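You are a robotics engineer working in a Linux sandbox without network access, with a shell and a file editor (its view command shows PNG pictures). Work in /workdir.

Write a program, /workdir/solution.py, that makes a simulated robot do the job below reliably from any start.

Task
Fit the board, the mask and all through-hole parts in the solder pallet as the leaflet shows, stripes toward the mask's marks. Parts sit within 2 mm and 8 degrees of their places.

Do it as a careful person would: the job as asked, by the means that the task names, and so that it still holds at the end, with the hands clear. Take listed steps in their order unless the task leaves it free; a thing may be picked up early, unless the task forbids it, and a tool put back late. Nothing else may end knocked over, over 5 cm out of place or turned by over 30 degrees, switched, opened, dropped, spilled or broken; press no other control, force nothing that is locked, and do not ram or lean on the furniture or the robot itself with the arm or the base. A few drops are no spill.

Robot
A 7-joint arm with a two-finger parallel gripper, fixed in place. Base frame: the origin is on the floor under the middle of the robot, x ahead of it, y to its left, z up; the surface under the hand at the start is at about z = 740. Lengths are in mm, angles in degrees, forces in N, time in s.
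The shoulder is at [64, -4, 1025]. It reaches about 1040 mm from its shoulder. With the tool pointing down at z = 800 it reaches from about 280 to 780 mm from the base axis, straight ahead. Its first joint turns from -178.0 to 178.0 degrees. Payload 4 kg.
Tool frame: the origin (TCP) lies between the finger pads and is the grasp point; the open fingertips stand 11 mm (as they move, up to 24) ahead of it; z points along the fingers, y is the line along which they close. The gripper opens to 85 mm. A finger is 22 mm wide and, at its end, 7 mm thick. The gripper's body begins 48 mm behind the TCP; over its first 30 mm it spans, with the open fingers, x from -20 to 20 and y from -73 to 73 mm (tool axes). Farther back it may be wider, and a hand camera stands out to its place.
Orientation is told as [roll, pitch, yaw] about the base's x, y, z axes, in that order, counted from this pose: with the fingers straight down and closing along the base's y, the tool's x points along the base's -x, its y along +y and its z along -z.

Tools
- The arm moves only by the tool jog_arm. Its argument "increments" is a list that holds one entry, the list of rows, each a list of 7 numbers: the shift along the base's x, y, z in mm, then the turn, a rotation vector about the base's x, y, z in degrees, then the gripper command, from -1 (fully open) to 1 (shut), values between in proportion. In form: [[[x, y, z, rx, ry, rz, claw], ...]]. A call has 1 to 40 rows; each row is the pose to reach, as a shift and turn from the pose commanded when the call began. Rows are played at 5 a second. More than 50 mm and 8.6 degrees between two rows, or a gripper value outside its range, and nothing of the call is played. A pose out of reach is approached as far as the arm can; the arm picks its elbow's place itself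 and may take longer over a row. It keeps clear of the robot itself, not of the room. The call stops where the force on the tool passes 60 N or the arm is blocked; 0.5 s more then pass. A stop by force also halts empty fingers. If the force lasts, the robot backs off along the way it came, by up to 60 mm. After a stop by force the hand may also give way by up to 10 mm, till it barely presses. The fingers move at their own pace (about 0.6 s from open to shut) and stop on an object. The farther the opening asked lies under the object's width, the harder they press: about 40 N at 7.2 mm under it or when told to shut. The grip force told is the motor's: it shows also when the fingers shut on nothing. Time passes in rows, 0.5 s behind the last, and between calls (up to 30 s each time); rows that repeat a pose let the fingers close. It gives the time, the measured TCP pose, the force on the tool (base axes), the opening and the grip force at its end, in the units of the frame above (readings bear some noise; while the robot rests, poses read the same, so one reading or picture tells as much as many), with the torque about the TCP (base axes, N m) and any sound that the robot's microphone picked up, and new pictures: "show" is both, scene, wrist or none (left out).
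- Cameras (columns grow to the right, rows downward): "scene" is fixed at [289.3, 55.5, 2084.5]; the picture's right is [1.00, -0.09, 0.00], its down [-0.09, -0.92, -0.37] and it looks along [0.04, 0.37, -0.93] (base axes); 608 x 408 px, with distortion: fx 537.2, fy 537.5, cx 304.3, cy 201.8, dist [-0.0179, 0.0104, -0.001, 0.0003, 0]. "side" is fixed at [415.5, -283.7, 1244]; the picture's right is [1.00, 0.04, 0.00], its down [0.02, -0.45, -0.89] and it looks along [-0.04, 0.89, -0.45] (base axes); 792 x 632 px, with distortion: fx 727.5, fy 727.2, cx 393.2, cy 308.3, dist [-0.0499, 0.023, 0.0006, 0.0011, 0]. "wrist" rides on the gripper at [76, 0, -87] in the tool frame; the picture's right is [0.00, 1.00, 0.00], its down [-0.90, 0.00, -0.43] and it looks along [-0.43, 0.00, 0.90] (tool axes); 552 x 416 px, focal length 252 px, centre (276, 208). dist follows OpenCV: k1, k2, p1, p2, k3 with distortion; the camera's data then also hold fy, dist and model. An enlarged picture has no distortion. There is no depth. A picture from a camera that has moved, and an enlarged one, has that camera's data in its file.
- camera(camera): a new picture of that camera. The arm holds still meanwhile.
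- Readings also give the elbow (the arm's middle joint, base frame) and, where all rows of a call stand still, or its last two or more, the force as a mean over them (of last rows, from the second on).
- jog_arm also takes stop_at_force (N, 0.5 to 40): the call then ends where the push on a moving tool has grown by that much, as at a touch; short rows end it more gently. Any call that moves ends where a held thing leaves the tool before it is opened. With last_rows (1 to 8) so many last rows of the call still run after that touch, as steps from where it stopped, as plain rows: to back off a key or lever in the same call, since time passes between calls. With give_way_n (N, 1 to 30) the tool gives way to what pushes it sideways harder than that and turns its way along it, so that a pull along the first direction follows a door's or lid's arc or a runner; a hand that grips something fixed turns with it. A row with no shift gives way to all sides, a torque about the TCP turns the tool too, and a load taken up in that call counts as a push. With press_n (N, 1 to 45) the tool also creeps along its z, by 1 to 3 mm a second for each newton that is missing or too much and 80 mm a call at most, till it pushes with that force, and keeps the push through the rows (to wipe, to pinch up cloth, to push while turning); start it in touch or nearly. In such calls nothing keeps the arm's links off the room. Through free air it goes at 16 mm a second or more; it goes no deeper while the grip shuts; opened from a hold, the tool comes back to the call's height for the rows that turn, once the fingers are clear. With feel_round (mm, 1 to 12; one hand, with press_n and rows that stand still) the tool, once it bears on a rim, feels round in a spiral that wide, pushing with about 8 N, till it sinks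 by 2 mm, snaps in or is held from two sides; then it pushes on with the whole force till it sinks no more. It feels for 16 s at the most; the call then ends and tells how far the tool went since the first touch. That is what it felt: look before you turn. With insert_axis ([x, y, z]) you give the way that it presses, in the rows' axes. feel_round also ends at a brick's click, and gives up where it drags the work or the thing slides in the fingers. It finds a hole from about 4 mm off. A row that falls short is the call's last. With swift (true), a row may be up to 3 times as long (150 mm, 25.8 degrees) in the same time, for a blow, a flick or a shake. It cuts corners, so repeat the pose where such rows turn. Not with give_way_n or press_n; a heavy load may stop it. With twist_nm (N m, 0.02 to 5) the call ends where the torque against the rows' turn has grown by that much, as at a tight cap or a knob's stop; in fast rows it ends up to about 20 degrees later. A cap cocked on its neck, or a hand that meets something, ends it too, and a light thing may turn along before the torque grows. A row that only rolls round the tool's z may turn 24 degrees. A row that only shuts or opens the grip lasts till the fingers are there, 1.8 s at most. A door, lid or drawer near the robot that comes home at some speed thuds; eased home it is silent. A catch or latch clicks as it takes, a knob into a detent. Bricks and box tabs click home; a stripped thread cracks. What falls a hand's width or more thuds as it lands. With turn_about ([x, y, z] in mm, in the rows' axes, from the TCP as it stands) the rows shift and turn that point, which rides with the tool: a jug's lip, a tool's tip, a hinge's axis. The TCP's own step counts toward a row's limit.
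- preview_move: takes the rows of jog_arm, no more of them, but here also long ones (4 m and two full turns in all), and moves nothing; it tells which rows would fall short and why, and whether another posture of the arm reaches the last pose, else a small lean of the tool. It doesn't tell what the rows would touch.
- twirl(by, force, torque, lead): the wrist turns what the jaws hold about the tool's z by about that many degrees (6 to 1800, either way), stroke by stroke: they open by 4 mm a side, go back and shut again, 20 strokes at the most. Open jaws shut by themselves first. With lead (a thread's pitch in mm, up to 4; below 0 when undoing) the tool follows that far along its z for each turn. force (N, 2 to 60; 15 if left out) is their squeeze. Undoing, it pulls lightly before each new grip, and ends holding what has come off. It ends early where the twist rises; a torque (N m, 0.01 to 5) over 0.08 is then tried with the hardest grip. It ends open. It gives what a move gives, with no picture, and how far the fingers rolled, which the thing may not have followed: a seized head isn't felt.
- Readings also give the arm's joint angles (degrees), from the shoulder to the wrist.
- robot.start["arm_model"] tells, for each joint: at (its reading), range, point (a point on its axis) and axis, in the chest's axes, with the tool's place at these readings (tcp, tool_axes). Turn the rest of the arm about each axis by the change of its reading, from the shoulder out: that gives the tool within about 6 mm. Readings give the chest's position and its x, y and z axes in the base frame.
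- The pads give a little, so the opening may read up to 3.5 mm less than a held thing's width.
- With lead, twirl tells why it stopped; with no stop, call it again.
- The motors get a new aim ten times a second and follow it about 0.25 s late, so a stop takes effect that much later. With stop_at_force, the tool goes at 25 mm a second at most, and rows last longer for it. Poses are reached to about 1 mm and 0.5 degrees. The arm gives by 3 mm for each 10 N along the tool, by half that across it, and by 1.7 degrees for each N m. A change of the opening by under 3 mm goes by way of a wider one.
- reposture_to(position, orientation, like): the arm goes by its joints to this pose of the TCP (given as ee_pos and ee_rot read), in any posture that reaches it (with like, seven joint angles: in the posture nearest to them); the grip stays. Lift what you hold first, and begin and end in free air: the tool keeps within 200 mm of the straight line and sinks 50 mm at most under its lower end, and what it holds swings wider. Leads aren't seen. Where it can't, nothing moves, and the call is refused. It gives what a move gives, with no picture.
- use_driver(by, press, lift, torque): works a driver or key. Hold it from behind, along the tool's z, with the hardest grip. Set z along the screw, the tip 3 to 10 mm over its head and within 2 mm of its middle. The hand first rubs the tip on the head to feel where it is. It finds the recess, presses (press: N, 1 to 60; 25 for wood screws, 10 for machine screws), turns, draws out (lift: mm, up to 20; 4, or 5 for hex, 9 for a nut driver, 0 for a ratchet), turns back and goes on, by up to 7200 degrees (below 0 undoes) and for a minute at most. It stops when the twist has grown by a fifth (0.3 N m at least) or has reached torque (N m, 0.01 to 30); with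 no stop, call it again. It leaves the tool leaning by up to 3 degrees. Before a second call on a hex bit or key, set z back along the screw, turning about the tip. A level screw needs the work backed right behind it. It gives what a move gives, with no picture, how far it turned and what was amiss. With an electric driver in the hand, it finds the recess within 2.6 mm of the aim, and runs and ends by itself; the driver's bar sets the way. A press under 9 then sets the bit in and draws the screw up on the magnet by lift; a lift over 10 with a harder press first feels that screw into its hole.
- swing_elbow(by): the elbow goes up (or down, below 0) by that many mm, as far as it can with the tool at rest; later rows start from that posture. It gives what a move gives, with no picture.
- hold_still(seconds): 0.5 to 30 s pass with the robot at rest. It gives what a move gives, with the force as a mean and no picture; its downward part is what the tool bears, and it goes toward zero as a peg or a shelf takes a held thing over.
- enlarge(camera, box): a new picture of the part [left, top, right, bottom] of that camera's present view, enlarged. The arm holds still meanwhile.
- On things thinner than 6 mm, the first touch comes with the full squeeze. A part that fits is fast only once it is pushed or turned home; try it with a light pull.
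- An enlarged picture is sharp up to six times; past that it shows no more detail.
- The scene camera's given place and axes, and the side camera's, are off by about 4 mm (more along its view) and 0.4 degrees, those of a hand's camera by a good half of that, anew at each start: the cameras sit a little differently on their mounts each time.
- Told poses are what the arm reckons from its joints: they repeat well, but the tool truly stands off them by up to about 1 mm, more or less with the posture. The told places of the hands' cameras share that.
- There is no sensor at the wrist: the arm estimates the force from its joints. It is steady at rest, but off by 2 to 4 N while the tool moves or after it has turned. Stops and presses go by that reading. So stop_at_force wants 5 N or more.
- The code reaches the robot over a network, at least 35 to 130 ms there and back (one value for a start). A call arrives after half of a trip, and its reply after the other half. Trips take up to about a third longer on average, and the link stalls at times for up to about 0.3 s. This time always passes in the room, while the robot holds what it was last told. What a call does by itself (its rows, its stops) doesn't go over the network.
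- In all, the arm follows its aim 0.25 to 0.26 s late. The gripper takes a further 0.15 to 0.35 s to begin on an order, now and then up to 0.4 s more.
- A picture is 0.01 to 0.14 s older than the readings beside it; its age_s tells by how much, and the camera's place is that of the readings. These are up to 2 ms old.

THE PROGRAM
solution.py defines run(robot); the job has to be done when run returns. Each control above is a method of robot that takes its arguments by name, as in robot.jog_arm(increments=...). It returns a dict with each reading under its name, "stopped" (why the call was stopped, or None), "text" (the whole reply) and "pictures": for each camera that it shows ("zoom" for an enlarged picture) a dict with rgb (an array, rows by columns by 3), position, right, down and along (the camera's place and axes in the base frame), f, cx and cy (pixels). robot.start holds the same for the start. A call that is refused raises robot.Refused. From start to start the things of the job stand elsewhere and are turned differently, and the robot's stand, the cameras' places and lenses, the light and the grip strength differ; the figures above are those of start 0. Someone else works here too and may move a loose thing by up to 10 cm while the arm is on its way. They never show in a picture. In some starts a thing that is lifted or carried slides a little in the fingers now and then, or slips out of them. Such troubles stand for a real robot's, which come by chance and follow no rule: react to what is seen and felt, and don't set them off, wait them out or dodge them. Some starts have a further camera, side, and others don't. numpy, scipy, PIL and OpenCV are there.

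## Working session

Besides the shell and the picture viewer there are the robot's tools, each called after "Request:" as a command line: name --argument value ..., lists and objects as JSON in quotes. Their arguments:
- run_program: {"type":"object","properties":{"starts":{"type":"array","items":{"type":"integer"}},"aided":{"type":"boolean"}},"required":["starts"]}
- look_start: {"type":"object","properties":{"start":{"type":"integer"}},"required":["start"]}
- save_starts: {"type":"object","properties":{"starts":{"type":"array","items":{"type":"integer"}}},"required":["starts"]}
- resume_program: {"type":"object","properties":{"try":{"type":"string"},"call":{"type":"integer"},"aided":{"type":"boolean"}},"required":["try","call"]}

Start 0 reads:
t: 0.0
ee_pos: [334.2, 328.0, 1011.5]
ee_rot: [0.1, 0.1, 0.0]
force: [0.0, 0.0, 0.0]
torque: [0.0, 0.0, 0.0]
width: 85.2
grip_force: 0.1
joint angles: [47.0, 18.3, -3.9, 91.1, 1.2, 70.7, 128.9]
elbow: [153.8, 92.0, 1424.9]
chest position: [0.1, 0.0, 1024.8]
chest axes: [[1.0, 0.0, 0.0], [0.0, 1.0, 0.0], [0.0, 0.0, 1.0]]
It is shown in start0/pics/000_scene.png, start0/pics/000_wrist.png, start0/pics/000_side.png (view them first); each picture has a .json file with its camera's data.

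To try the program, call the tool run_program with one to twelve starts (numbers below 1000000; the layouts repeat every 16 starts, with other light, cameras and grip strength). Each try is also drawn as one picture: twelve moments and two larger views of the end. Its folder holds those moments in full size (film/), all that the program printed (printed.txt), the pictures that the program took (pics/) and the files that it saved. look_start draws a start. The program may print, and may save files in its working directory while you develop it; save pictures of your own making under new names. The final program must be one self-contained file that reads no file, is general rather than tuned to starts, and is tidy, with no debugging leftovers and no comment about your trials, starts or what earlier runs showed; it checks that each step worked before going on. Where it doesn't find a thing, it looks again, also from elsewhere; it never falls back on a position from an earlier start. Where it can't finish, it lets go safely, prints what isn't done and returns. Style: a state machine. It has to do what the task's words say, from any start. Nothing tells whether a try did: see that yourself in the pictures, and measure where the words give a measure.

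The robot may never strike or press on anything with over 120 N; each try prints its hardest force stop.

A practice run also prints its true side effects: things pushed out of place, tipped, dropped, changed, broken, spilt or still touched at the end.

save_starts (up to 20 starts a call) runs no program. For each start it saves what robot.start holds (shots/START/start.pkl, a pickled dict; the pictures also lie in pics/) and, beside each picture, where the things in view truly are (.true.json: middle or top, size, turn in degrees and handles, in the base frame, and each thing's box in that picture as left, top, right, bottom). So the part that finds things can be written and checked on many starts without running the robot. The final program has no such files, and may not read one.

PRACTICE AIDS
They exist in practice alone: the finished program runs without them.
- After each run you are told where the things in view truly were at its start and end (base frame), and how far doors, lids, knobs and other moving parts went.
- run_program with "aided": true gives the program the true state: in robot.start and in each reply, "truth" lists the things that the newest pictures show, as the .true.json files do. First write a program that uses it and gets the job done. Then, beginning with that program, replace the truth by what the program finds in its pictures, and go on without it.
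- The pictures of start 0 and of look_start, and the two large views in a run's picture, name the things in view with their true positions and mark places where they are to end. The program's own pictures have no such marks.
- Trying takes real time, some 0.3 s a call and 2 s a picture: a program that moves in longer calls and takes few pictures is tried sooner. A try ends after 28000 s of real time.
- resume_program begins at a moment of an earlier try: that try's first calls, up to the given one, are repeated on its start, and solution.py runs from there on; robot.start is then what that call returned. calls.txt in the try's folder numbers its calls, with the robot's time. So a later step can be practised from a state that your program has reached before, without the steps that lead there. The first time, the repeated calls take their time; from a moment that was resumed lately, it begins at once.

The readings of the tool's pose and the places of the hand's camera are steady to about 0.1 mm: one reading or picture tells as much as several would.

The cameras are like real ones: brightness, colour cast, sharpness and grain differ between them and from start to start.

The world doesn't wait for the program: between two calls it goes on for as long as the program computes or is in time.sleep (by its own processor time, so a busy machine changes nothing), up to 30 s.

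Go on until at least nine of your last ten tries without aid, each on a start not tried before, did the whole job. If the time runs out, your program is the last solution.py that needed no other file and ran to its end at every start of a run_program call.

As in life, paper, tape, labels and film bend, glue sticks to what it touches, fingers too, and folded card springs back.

```bash
cd /workdir; ls -laR . | head -50; cat start0/pics/*.json; nproc; free -g; python3 -c "import cv2, numpy, scipy; print(cv2.__version__, numpy.__version__, scipy.__version__)"
```

```text
.:
total 16
drwxr-xr-x  4 agent agent 4096 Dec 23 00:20 .
drwxr-xr-x 22 root  root  4096 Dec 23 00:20 ..
drwxr-xr-x  2 agent agent 4096 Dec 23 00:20 pics
drwxr-xr-x  3 agent agent 4096 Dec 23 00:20 start0

./pics:
total 8
drwxr-xr-x 2 agent agent 4096 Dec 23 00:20 .
drwxr-xr-x 4 agent agent 4096 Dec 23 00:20 ..

./start0:
total 12
drwxr-xr-x 3 agent agent 4096 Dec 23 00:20 .
drwxr-xr-x 4 agent agent 4096 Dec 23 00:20 ..
drwxr-xr-x 2 agent agent 4096 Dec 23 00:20 pics

./start0/pics:
total 1356
drwxr-xr-x 2 agent agent   4096 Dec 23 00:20 .
drwxr-xr-x 3 agent agent   4096 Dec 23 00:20 ..
-rw-r--r-- 1 agent agent    271 Jan  1  1970 000_scene.json
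-rw-r--r-- 1 agent agent 370718 Jan  1  1970 000_scene.png
-rw-r--r-- 1 agent agent    273 Jan  1  1970 000_side.json
-rw-r--r-- 1 agent agent 675713 Jan  1  1970 000_side.png
-rw-r--r-- 1 agent agent    192 Jan  1  1970 000_wrist.json
-rw-r--r-- 1 agent agent 317200 Jan  1  1970 000_wrist.png
{"position": [289.3, 55.5, 2084.5], "right": [0.9956, -0.0941, 0.0], "down": [-0.0873, -0.923, -0.3747], "along": [0.0353, 0.373, -0.9271], "f": 537.2, "cx": 304.3, "cy": 201.8, "fy": 537.5, "dist": [-0.0179, 0.0104, -0.001, 0.0003, 0], "model": "radial", "age_s": 0.098}{"position": [415.5, -283.7, 1244.0], "right": [0.9991, 0.0422, 0.0], "down": [0.0192, -0.4544, -0.8906], "along": [-0.0376, 0.8898, -0.4548], "f": 727.5, "cx": 393.2, "cy": 308.3, "fy": 727.2, "dist": [-0.0499, 0.023, 0.0006, 0.0011, 0], "model": "radial", "age_s": 0.099}{"position": [258.7, 327.8, 1097.9], "right": [0.0015, 1.0, -0.0024], "down": [0.903, -0.0003, 0.4297], "along": [0.4297, -0.0027, -0.903], "f": 251.7, "cx": 276.0, "cy": 208.0, "age_s": 0.09}2
               total        used        free      shared  buff/cache   available
Mem:               3           0           3           0           0           3
Swap:              0           0           0
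4.12.0 2.3.5 1.16.1
```

View /workdir/start0/pics/000_scene.png

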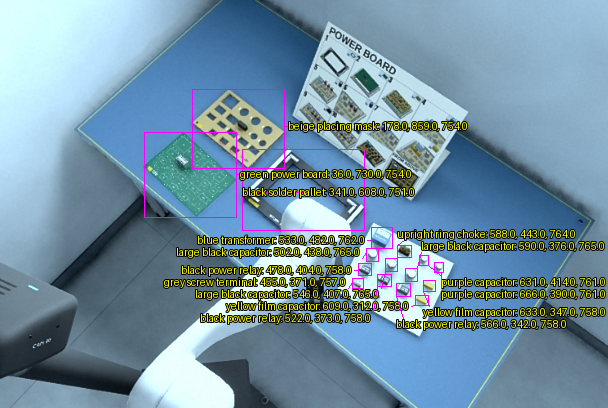

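View /workdir/start0/pics/000_wrist.png

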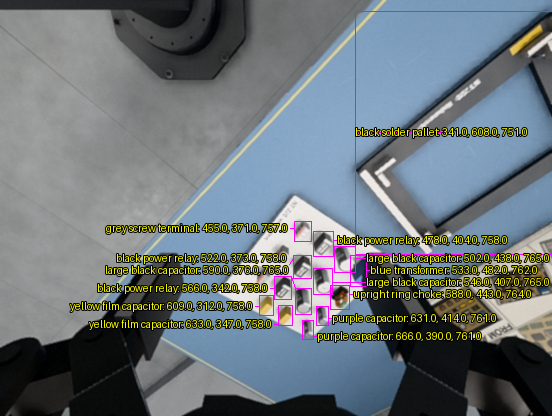

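View /workdir/start0/pics/000_side.png

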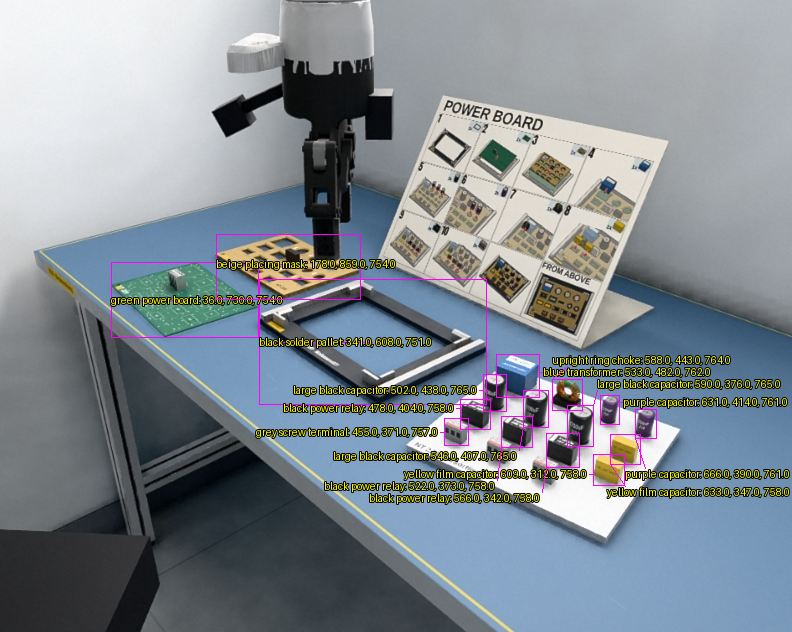

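Request:
save_starts --starts '[0,1,2,3,4,5,6,7,8,9,10,11,12,13,14,15]'

```text
shots/0: start.pkl, pics/000_scene.true.json, pics/000_wrist.true.json, pics/000_side.true.json
shots/1: start.pkl, pics/000_scene.true.json, pics/000_wrist.true.json, pics/000_side.true.json
shots/2: start.pkl, pics/000_scene.true.json, pics/000_wrist.true.json, pics/000_side.true.json
shots/3: start.pkl, pics/000_scene.true.json, pics/000_wrist.true.json, pics/000_side.true.json
shots/4: start.pkl, pics/000_scene.true.json, pics/000_wrist.true.json, pics/000_side.true.json
shots/5: start.pkl, pics/000_scene.true.json, pics/000_wrist.true.json, pics/000_side.true.json
shots/6: start.pkl, pics/000_scene.true.json, pics/000_wrist.true.json, pics/000_side.true.json
shots/7: start.pkl, pics/000_scene.true.json, pics/000_wrist.true.json, pics/000_side.true.json
shots/8: start.pkl, pics/000_scene.true.json, pics/000_wrist.true.json, pics/000_side.true.json
shots/9: start.pkl, pics/000_scene.true.json, pics/000_wrist.true.json, pics/000_side.true.json
shots/10: start.pkl, pics/000_scene.true.json, pics/000_wrist.true.json, pics/000_side.true.json
shots/11: start.pkl, pics/000_scene.true.json, pics/000_wrist.true.json, pics/000_side.true.json
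shots/12: start.pkl, pics/000_scene.true.json, pics/000_wrist.true.json, pics/000_side.true.json
shots/13: start.pkl, pics/000_scene.true.json, pics/000_wrist.true.json, pics/000_side.true.json
shots/14: start.pkl, pics/000_scene.true.json, pics/000_wrist.true.json, pics/000_side.true.json
shots/15: start.pkl, pics/000_scene.true.json, pics/000_wrist.true.json, pics/000_side.true.json
```

```bash
cd /workdir; ls shots/0 shots/0/pics; cat shots/0/pics/000_scene.true.json; echo; python3 -c "
import pickle
d=pickle.load(open('shots/0/start.pkl','rb'))
for k,v in d.items():
    if k=='pictures':
        for c,p in v.items(): print(c,{a:(b if a!='rgb' else b.shape) for a,b in p.items()})
    else: print(k,repr(v))
"
```

```text
shots/0:
pics
start.pkl

shots/0/pics:
000_scene.json
000_scene.png
000_scene.true.json
000_side.json
000_side.png
000_side.true.json
000_wrist.json
000_wrist.png
000_wrist.true.json
{"time_s": 0.0, "things": [{"name": "black solder pallet", "centre": [341.0, 608.0, 751.0], "size": [270.0, 190.0, 23.0], "yaw": -47.0, "tilt": 0, "foot_top_z": [740.0, 763.0], "box": [242, 149, 364, 230]}, {"name": "green power board", "centre": [36.0, 730.0, 754.0], "size": [220.0, 150.0, 28.0], "yaw": -49.0, "tilt": 0, "foot_top_z": [740.0, 767.0], "box": [144, 132, 236, 217]}, {"name": "beige placing mask", "centre": [178.0, 859.0, 754.0], "size": [220.0, 150.0, 29.0], "yaw": -47.0, "tilt": 0, "foot_top_z": [740.0, 768.0], "box": [192, 89, 284, 168]}, {"name": "blue transformer", "centre": [533.0, 482.0, 762.0], "size": [41.0, 35.0, 34.0], "yaw": -35.0, "tilt": 0, "foot_top_z": [745.0, 779.0], "box": [371, 227, 392, 248]}, {"name": "large black capacitor", "centre": [502.0, 438.0, 765.0], "size": [25.0, 25.0, 40.0], "yaw": -35.0, "tilt": 0, "foot_top_z": [745.0, 785.0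], "box": [366, 248, 378, 261]}, {"name": "large black capacitor", "centre": [546.0, 407.0, 765.0], "size": [25.0, 25.0, 40.0], "yaw": -35.0, "tilt": 0, "foot_top_z": [745.0, 785.0], "box": [385, 258, 397, 271]}, {"name": "large black capacitor", "centre": [590.0, 376.0, 765.0], "size": [25.0, 25.0, 40.0], "yaw": -35.0, "tilt": 0, "foot_top_z": [745.0, 785.0], "box": [405, 268, 417, 281]}, {"name": "purple capacitor", "centre": [631.0, 414.0, 761.0], "size": [18.0, 18.0, 32.0], "yaw": -35.0, "tilt": 0, "foot_top_z": [745.0, 777.0], "box": [419, 255, 428, 265]}, {"name": "purple capacitor", "centre": [666.0, 390.0, 761.0], "size": [18.0, 18.0, 32.0], "yaw": -35.0, "tilt": 0, "foot_top_z": [745.0, 777.0], "box": [434, 262, 443, 272]}, {"name": "upright ring choke", "centre": [588.0, 443.0, 764.0], "size": [30.0, 18.0, 37.0], "yaw": -35.0, "tilt": 0, "foot_top_z": [745.0, 783.0], "box": [397, 245, 411, 257]}, {"name": "yellow film capacitor", "centre": [633.0, 347.0, 758.0], "size": [26.0, 12.0, 25.0], "yaw": -35.0, "tilt": 0, "foot_top_z": [745.0, 770.0], "box": [423, 280, 435, 291]}, {"name": "yellow film capacitor", "centre": [609.0, 312.0, 758.0], "size": [26.0, 12.0, 25.0], "yaw": -35.0, "tilt": 0, "foot_top_z": [745.0, 770.0], "box": [415, 295, 428, 305]}, {"name": "black power relay", "centre": [478.0, 404.0, 758.0], "size": [29.0, 15.0, 26.0], "yaw": -35.0, "tilt": 0, "foot_top_z": [745.0, 771.0], "box": [358, 263, 371, 275]}, {"name": "black power relay", "centre": [522.0, 373.0, 758.0], "size": [29.0, 15.0, 26.0], "yaw": -35.0, "tilt": 0, "foot_top_z": [745.0, 771.0], "box": [377, 274, 391, 286]}, {"name": "black power relay", "centre": [566.0, 342.0, 758.0], "size": [29.0, 15.0, 26.0], "yaw": -35.0, "tilt": 0, "foot_top_z": [745.0, 771.0], "box": [396, 283, 410,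 296]}, {"name": "grey screw terminal", "centre": [455.0, 371.0, 757.0], "size": [23.0, 13.0, 24.0], "yaw": -35.0, "tilt": 0, "foot_top_z": [745.0, 769.0], "box": [352, 278, 363, 288]}]}
stopped None
text 't: 0.0\nee_pos: [334.2, 328.0, 1011.5]\nee_rot: [0.1, 0.1, 0.0]\nforce: [0.0, 0.0, 0.0]\ntorque: [0.0, 0.0, 0.0]\nwidth: 85.2\ngrip_force: 0.1\njoint angles: [47.0, 18.3, -3.9, 91.1, 1.2, 70.7, 128.9]\nelbow: [153.8, 92.0, 1424.9]\nchest position: [0.1, 0.0, 1024.8]\nchest axes: [[1.0, 0.0, 0.0], [0.0, 1.0, 0.0], [0.0, 0.0, 1.0]]'
t 0.0
ee_pos [334.2, 328.0, 1011.5]
ee_rot [0.1, 0.1, 0.0]
force [0.0, 0.0, 0.0]
torque [0.0, 0.0, 0.0]
width 85.2
grip_force 0.1
joint angles [47.0, 18.3, -3.9, 91.1, 1.2, 70.7, 128.9]
elbow [153.8, 92.0, 1424.9]
chest position [0.1, 0.0, 1024.8]
chest axes [[1.0, 0.0, 0.0], [0.0, 1.0, 0.0], [0.0, 0.0, 1.0]]
scene {'position': array([ 289.3,   55.5, 2084.5]), 'right': array([ 0.9956, -0.0941,  0.    ]), 'down': array([-0.0873, -0.923 , -0.3747]), 'along': array([ 0.0353,  0.373 , -0.9271]), 'f': 537.2, 'cx': 304.3, 'cy': 201.8, 'fy': 537.5, 'dist': array([-0.0179,  0.0104, -0.001 ,  0.0003,  0.    ]), 'model': 'radial', 'age_s': 0.098, 'rgb': (408, 608, 3)}
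wrist {'position': array([ 258.7,  327.8, 1097.9]), 'right': array([ 0.0015,  1.    , -0.0024]), 'down': array([ 9.030e-01, -3.000e-04,  4.297e-01]), 'along': array([ 0.4297, -0.0027, -0.903 ]), 'f': 251.7, 'cx': 276.0, 'cy': 208.0, 'age_s': 0.09, 'rgb': (416, 552, 3)}
side {'position': array([ 415.5, -283.7, 1244. ]), 'right': array([0.9991, 0.0422, 0.    ]), 'down': array([ 0.0192, -0.4544, -0.8906]), 'along': array([-0.0376,  0.8898, -0.4548]), 'f': 727.5, 'cx': 393.2, 'cy': 308.3, 'fy': 727.2, 'dist': array([-0.0499,  0.023 ,  0.0006,  0.0011,  0.    ]), 'model': 'radial', 'age_s': 0.099, 'rgb': (632, 792, 3)}
arm_model {'at': [46.99, 18.26, -3.91, 91.09, 1.2, 70.69, 128.9], 'range': [[-175.0, 175.0], [-126.0, 126.0], [-175.0, 175.0], [2.0, 145.0], [-175.0, 175.0], [-117.0, 117.0], [-175.0, 175.0]], 'point': [[60.0, 0.0, -128.4], [63.9, -3.7, 0.0], [113.5, 40.2, 199.8], [153.6, 92.4, 399.7], [272.1, 249.6, 331.0], [334.7, 327.5, 295.9], [334.4, 327.8, 128.5]], 'axis': [[0.0, 0.0, 1.0], [-0.7312, 0.6821, 0.0], [-0.2137, -0.2291, -0.9497], [-0.7737, 0.6332, 0.0213], [-0.5923, -0.7348, 0.3305], [-0.7782, 0.628, 0.0015], [0.0011, -0.001, 1.0]], 'slides': [False, False, False, False, False, False, False], 'tcp': [334.2, 328.0, -13.6], 'tool_axes': [[-1.0, 0.0001, 0.0011], [0.0001, 1.0, 0.001], [-0.0011, 0.001, -1.0]]}
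```

```bash
cd /workdir; mkdir -p v; python3 -c "
import pickle,numpy as np,cv2
for cam in ['scene','side','wrist']:
  ims=[]
  for s in range(16):
    d=pickle.load(open(f'shots/{s}/start.pkl','rb'))
    p=d['pictures'].get(cam)
    if cam=='scene': print(s,d['ee_pos'],d['ee_rot'],list(d['pictures']),[ (q['rgb'].shape,q['position'],q['f']) for q in d['pictures'].values()])
    im=cv2.resize(p['rgb'],(500,360))[:,:,::-1].copy()
    cv2.putText(im,str(s),(5,25),0,1,(0,0,255),2)
    ims.append(im)
  cv2.imwrite(f'v/all_{cam}.png',np.vstack([np.hstack(ims[i*4:i*4+4]) for i in range(4)]))
"
```

```text
0 [334.2, 328.0, 1011.5] [0.1, 0.1, 0.0] ['scene', 'wrist', 'side'] [((408, 608, 3), array([ 289.3,   55.5, 2084.5]), 537.2), ((416, 552, 3), array([ 258.7,  327.8, 1097.9]), 251.7), ((632, 792, 3), array([ 415.5, -283.7, 1244. ]), 727.5)]
1 [233.0, 396.7, 1032.8] [0.1, 0.0, 0.0] ['scene', 'wrist', 'side'] [((408, 608, 3), array([ 307.4,  207.2, 1777.3]), 374.3), ((416, 552, 3), array([ 157.2,  396.8, 1119.5]), 251.7), ((632, 792, 3), array([ 319.3, -683.5, 1146.6]), 816.4)]
2 [399.8, 210.3, 1074.9] [0.1, -0.1, 0.0] ['scene', 'wrist', 'side'] [((408, 608, 3), array([ 206. ,  298.8, 1789.3]), 505.9), ((416, 552, 3), array([ 323.8,  210.5, 1161.2]), 251.7), ((632, 792, 3), array([ 495.9, -219.6, 1299. ]), 755.5)]
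3 [196.8, 415.2, 1035.1] [-0.1, 0.1, 0.0] ['scene', 'wrist', 'side'] [((408, 608, 3), array([ 190.9,  367.1, 1811.5]), 502.8), ((416, 552, 3), array([ 120.8,  415.5, 1121.9]), 251.7), ((632, 792, 3), array([ 482.7, -267.9, 1262.3]), 788.5)]
4 [393.7, 188.6, 1054.3] [0.0, 0.0, 0.0] ['scene', 'wrist', 'side'] [((408, 608, 3), array([ 269.3,  390.9, 1826.2]), 407.7), ((416, 552, 3), array([ 317.9,  188.6, 1141.4]), 251.7), ((632, 792, 3), array([ 798.3, -174.2, 1091.8]), 787.0)]
5 [427.0, 133.6, 1008.1] [0.2, -0.1, -0.1] ['scene', 'wrist', 'side'] [((408, 608, 3), array([ 171.1,  447.3, 1826.8]), 512.1), ((416, 552, 3), array([ 351.5,  133.7, 1094.6]), 251.7), ((632, 792, 3), array([-589. ,  505.5, 1074.6]), 626.9)]
6 [147.4, 444.7, 1031.2] [0.0, 0.0, 0.1] ['scene', 'wrist', 'side'] [((408, 608, 3), array([ 169.5,  314.1, 1800.3]), 474.5), ((416, 552, 3), array([  71.2,  444.4, 1117.8]), 251.7), ((632, 792, 3), array([ 425.6, -296.7, 1210.2]), 800.1)]
7 [151.5, 344.4, 1086.7] [0.0, 0.0, 0.0] ['scene', 'wrist', 'side'] [((408, 608, 3), array([  42.8,  386.9, 1805.3]), 474.6), ((416, 552, 3), array([  75.3,  344.5, 1173.3]), 251.7), ((632, 792, 3), array([-543.8,  499.3, 1292.3]), 708.1)]
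8 [301.7, 347.1, 1060.9] [0.0, 0.0, 0.0] ['scene', 'wrist', 'side'] [((408, 608, 3), array([ -10.5,  487.6, 1765.4]), 441.0), ((416, 552, 3), array([ 226.2,  347. , 1147.8]), 251.7), ((632, 792, 3), array([ 640.6, -217.5, 1131.7]), 806.9)]
9 [281.7, 355.2, 1069.8] [0.0, 0.0, 0.0] ['scene', 'wrist', 'side'] [((408, 608, 3), array([ 325.1,  224.4, 1747. ]), 367.8), ((416, 552, 3), array([ 206.3,  355.2, 1156.7]), 251.7), ((632, 792, 3), array([ 439.7, -257.8, 1204. ]), 790.1)]
10 [154.5, 432.7, 1060.6] [-0.1, 0.0, -0.1] ['scene', 'wrist', 'side'] [((408, 608, 3), array([ 227.4,  339.6, 1799.5]), 404.0), ((416, 552, 3), array([  78.6,  432.8, 1147.6]), 251.7), ((632, 792, 3), array([-556.9,  474.8, 1265.8]), 635.4)]
11 [131.5, 440.7, 997.9] [0.0, 0.0, 0.0] ['scene', 'wrist', 'side'] [((408, 608, 3), array([  30.3,  361.6, 1788. ]), 527.8), ((416, 552, 3), array([  55.8,  440.8, 1084.7]), 251.7), ((632, 792, 3), array([ 266.5, -301.6, 1189.8]), 687.4)]
12 [437.7, 84.3, 1062.4] [0.0, 0.0, 0.0] ['scene', 'wrist', 'side'] [((408, 608, 3), array([  97.4,  297.2, 1822.2]), 537.2), ((416, 552, 3), array([ 362.1,   84.2, 1149.2]), 251.7), ((632, 792, 3), array([1062.3,   84.4, 1228.3]), 705.9)]
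13 [175.2, 425.0, 1084.7] [0.0, 0.0, 0.1] ['scene', 'wrist', 'side'] [((408, 608, 3), array([ 126.1,  420.2, 1803.8]), 528.8), ((416, 552, 3), array([  99.3,  425. , 1171.3]), 251.7), ((632, 792, 3), array([ 663.7, -228.7, 1128.8]), 816.4)]
14 [458.8, 33.9, 1080.3] [0.0, -0.1, 0.0] ['scene', 'wrist', 'side'] [((408, 608, 3), array([ 480.4,  592.6, 1919.5]), 537.2), ((416, 552, 3), array([ 383.3,   33.7, 1167.3]), 251.7), ((632, 792, 3), array([ 624.6, -360.4, 1224.4]), 816.4)]
15 [303.2, 414.7, 996.8] [0.0, 0.0, 0.0] ['scene', 'wrist', 'side'] [((408, 608, 3), array([ 237.3,  763.1, 1825.7]), 416.5), ((416, 552, 3), array([ 227.4,  414.9, 1083.5]), 251.7), ((632, 792, 3), array([ 522.7, -266.2, 1228.5]), 767.7)]
```

View /workdir/v/all_scene.png

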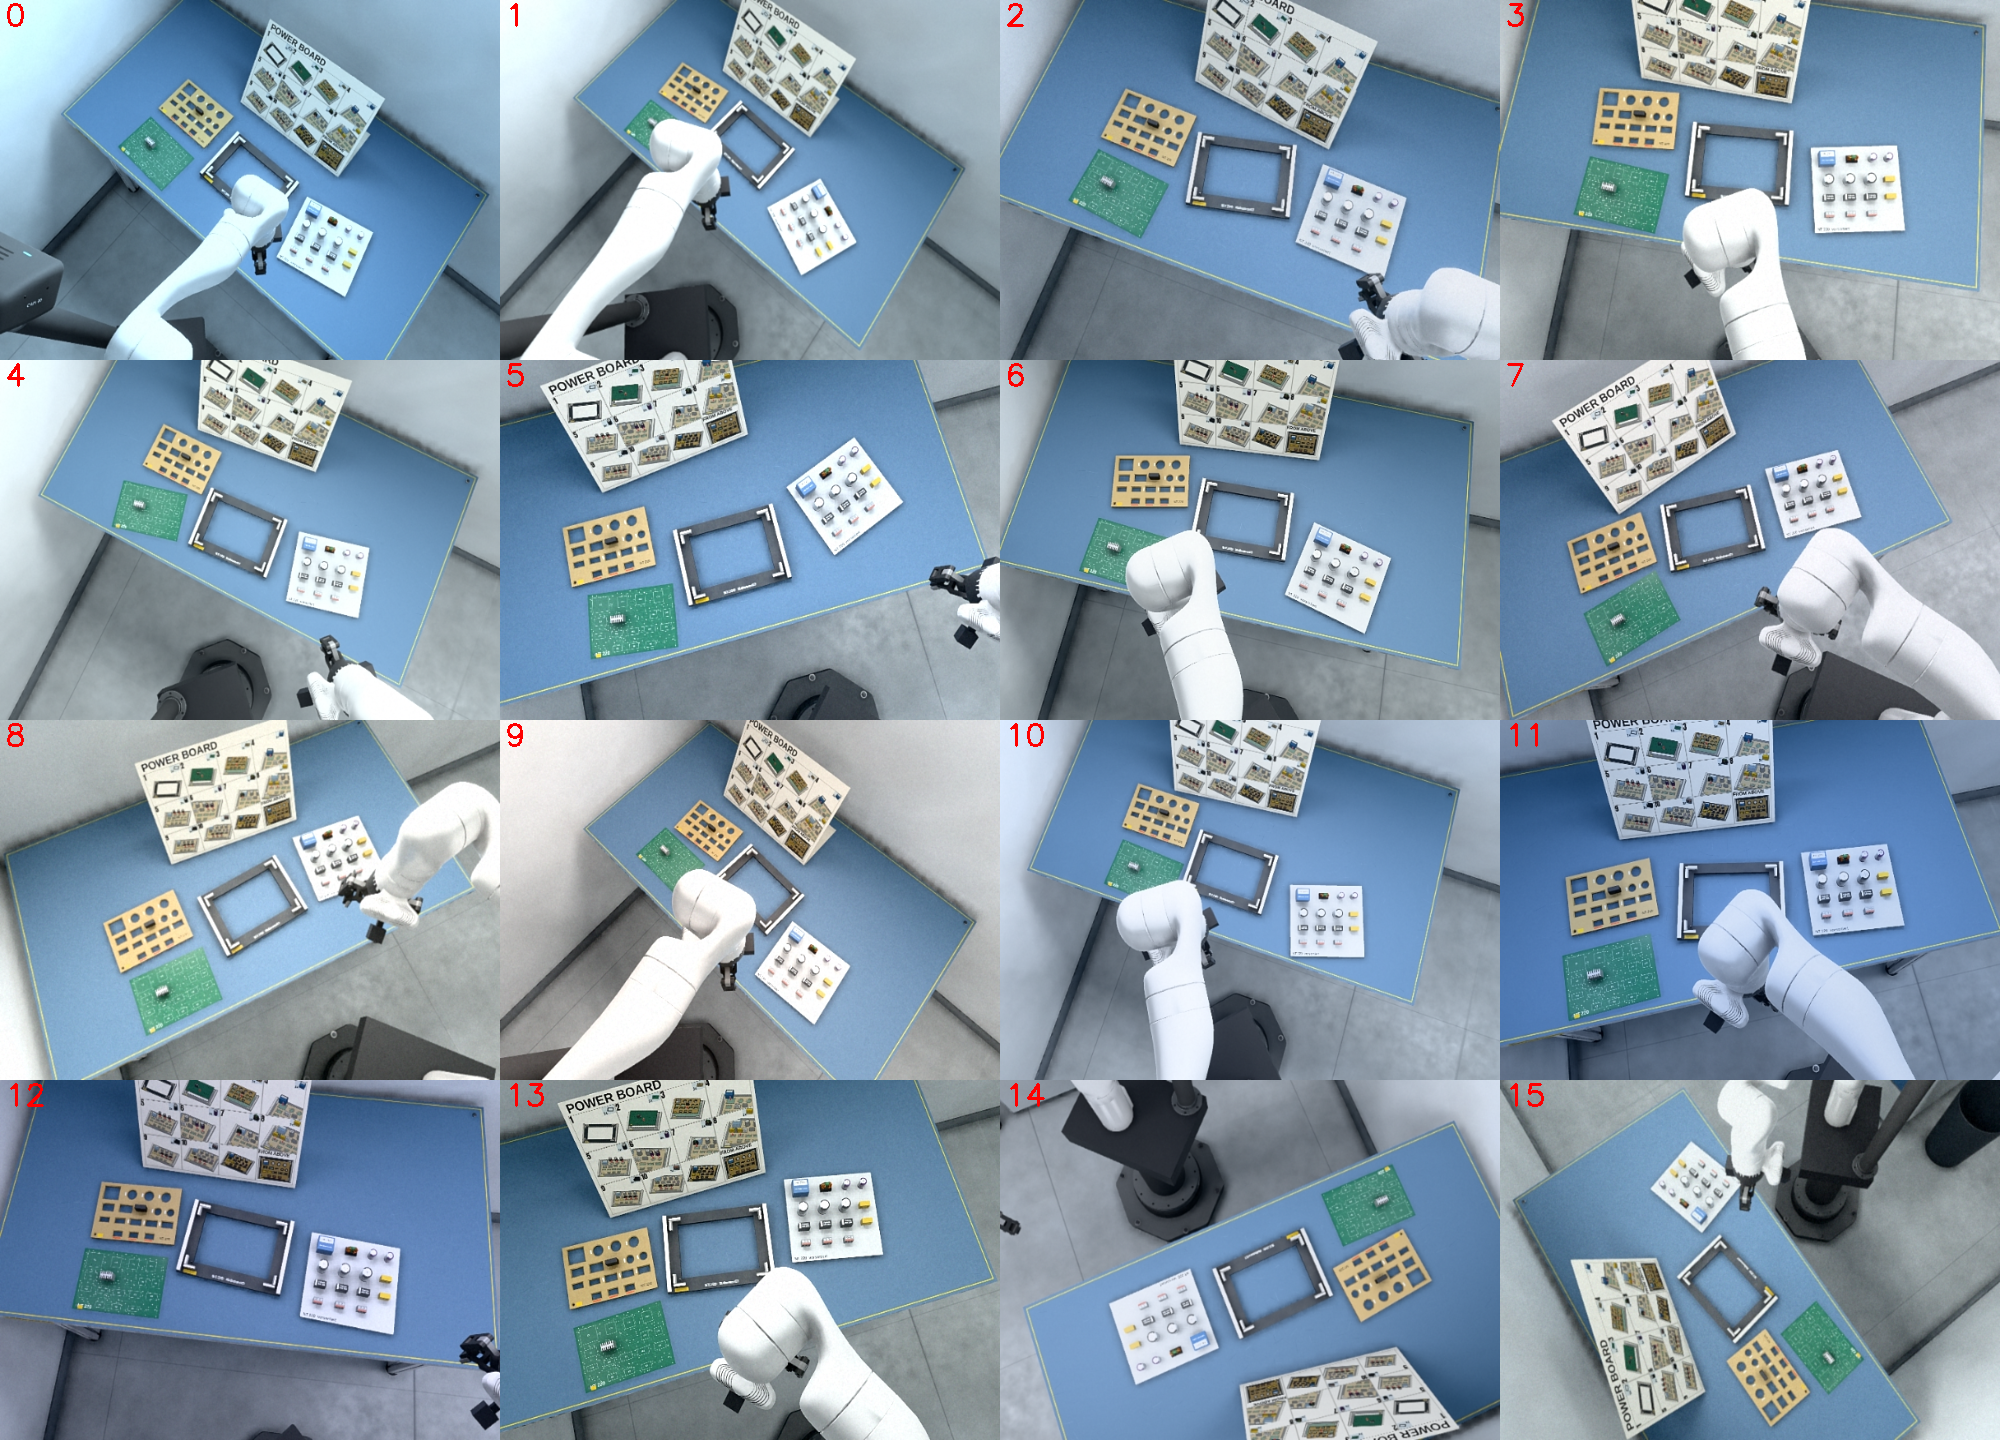

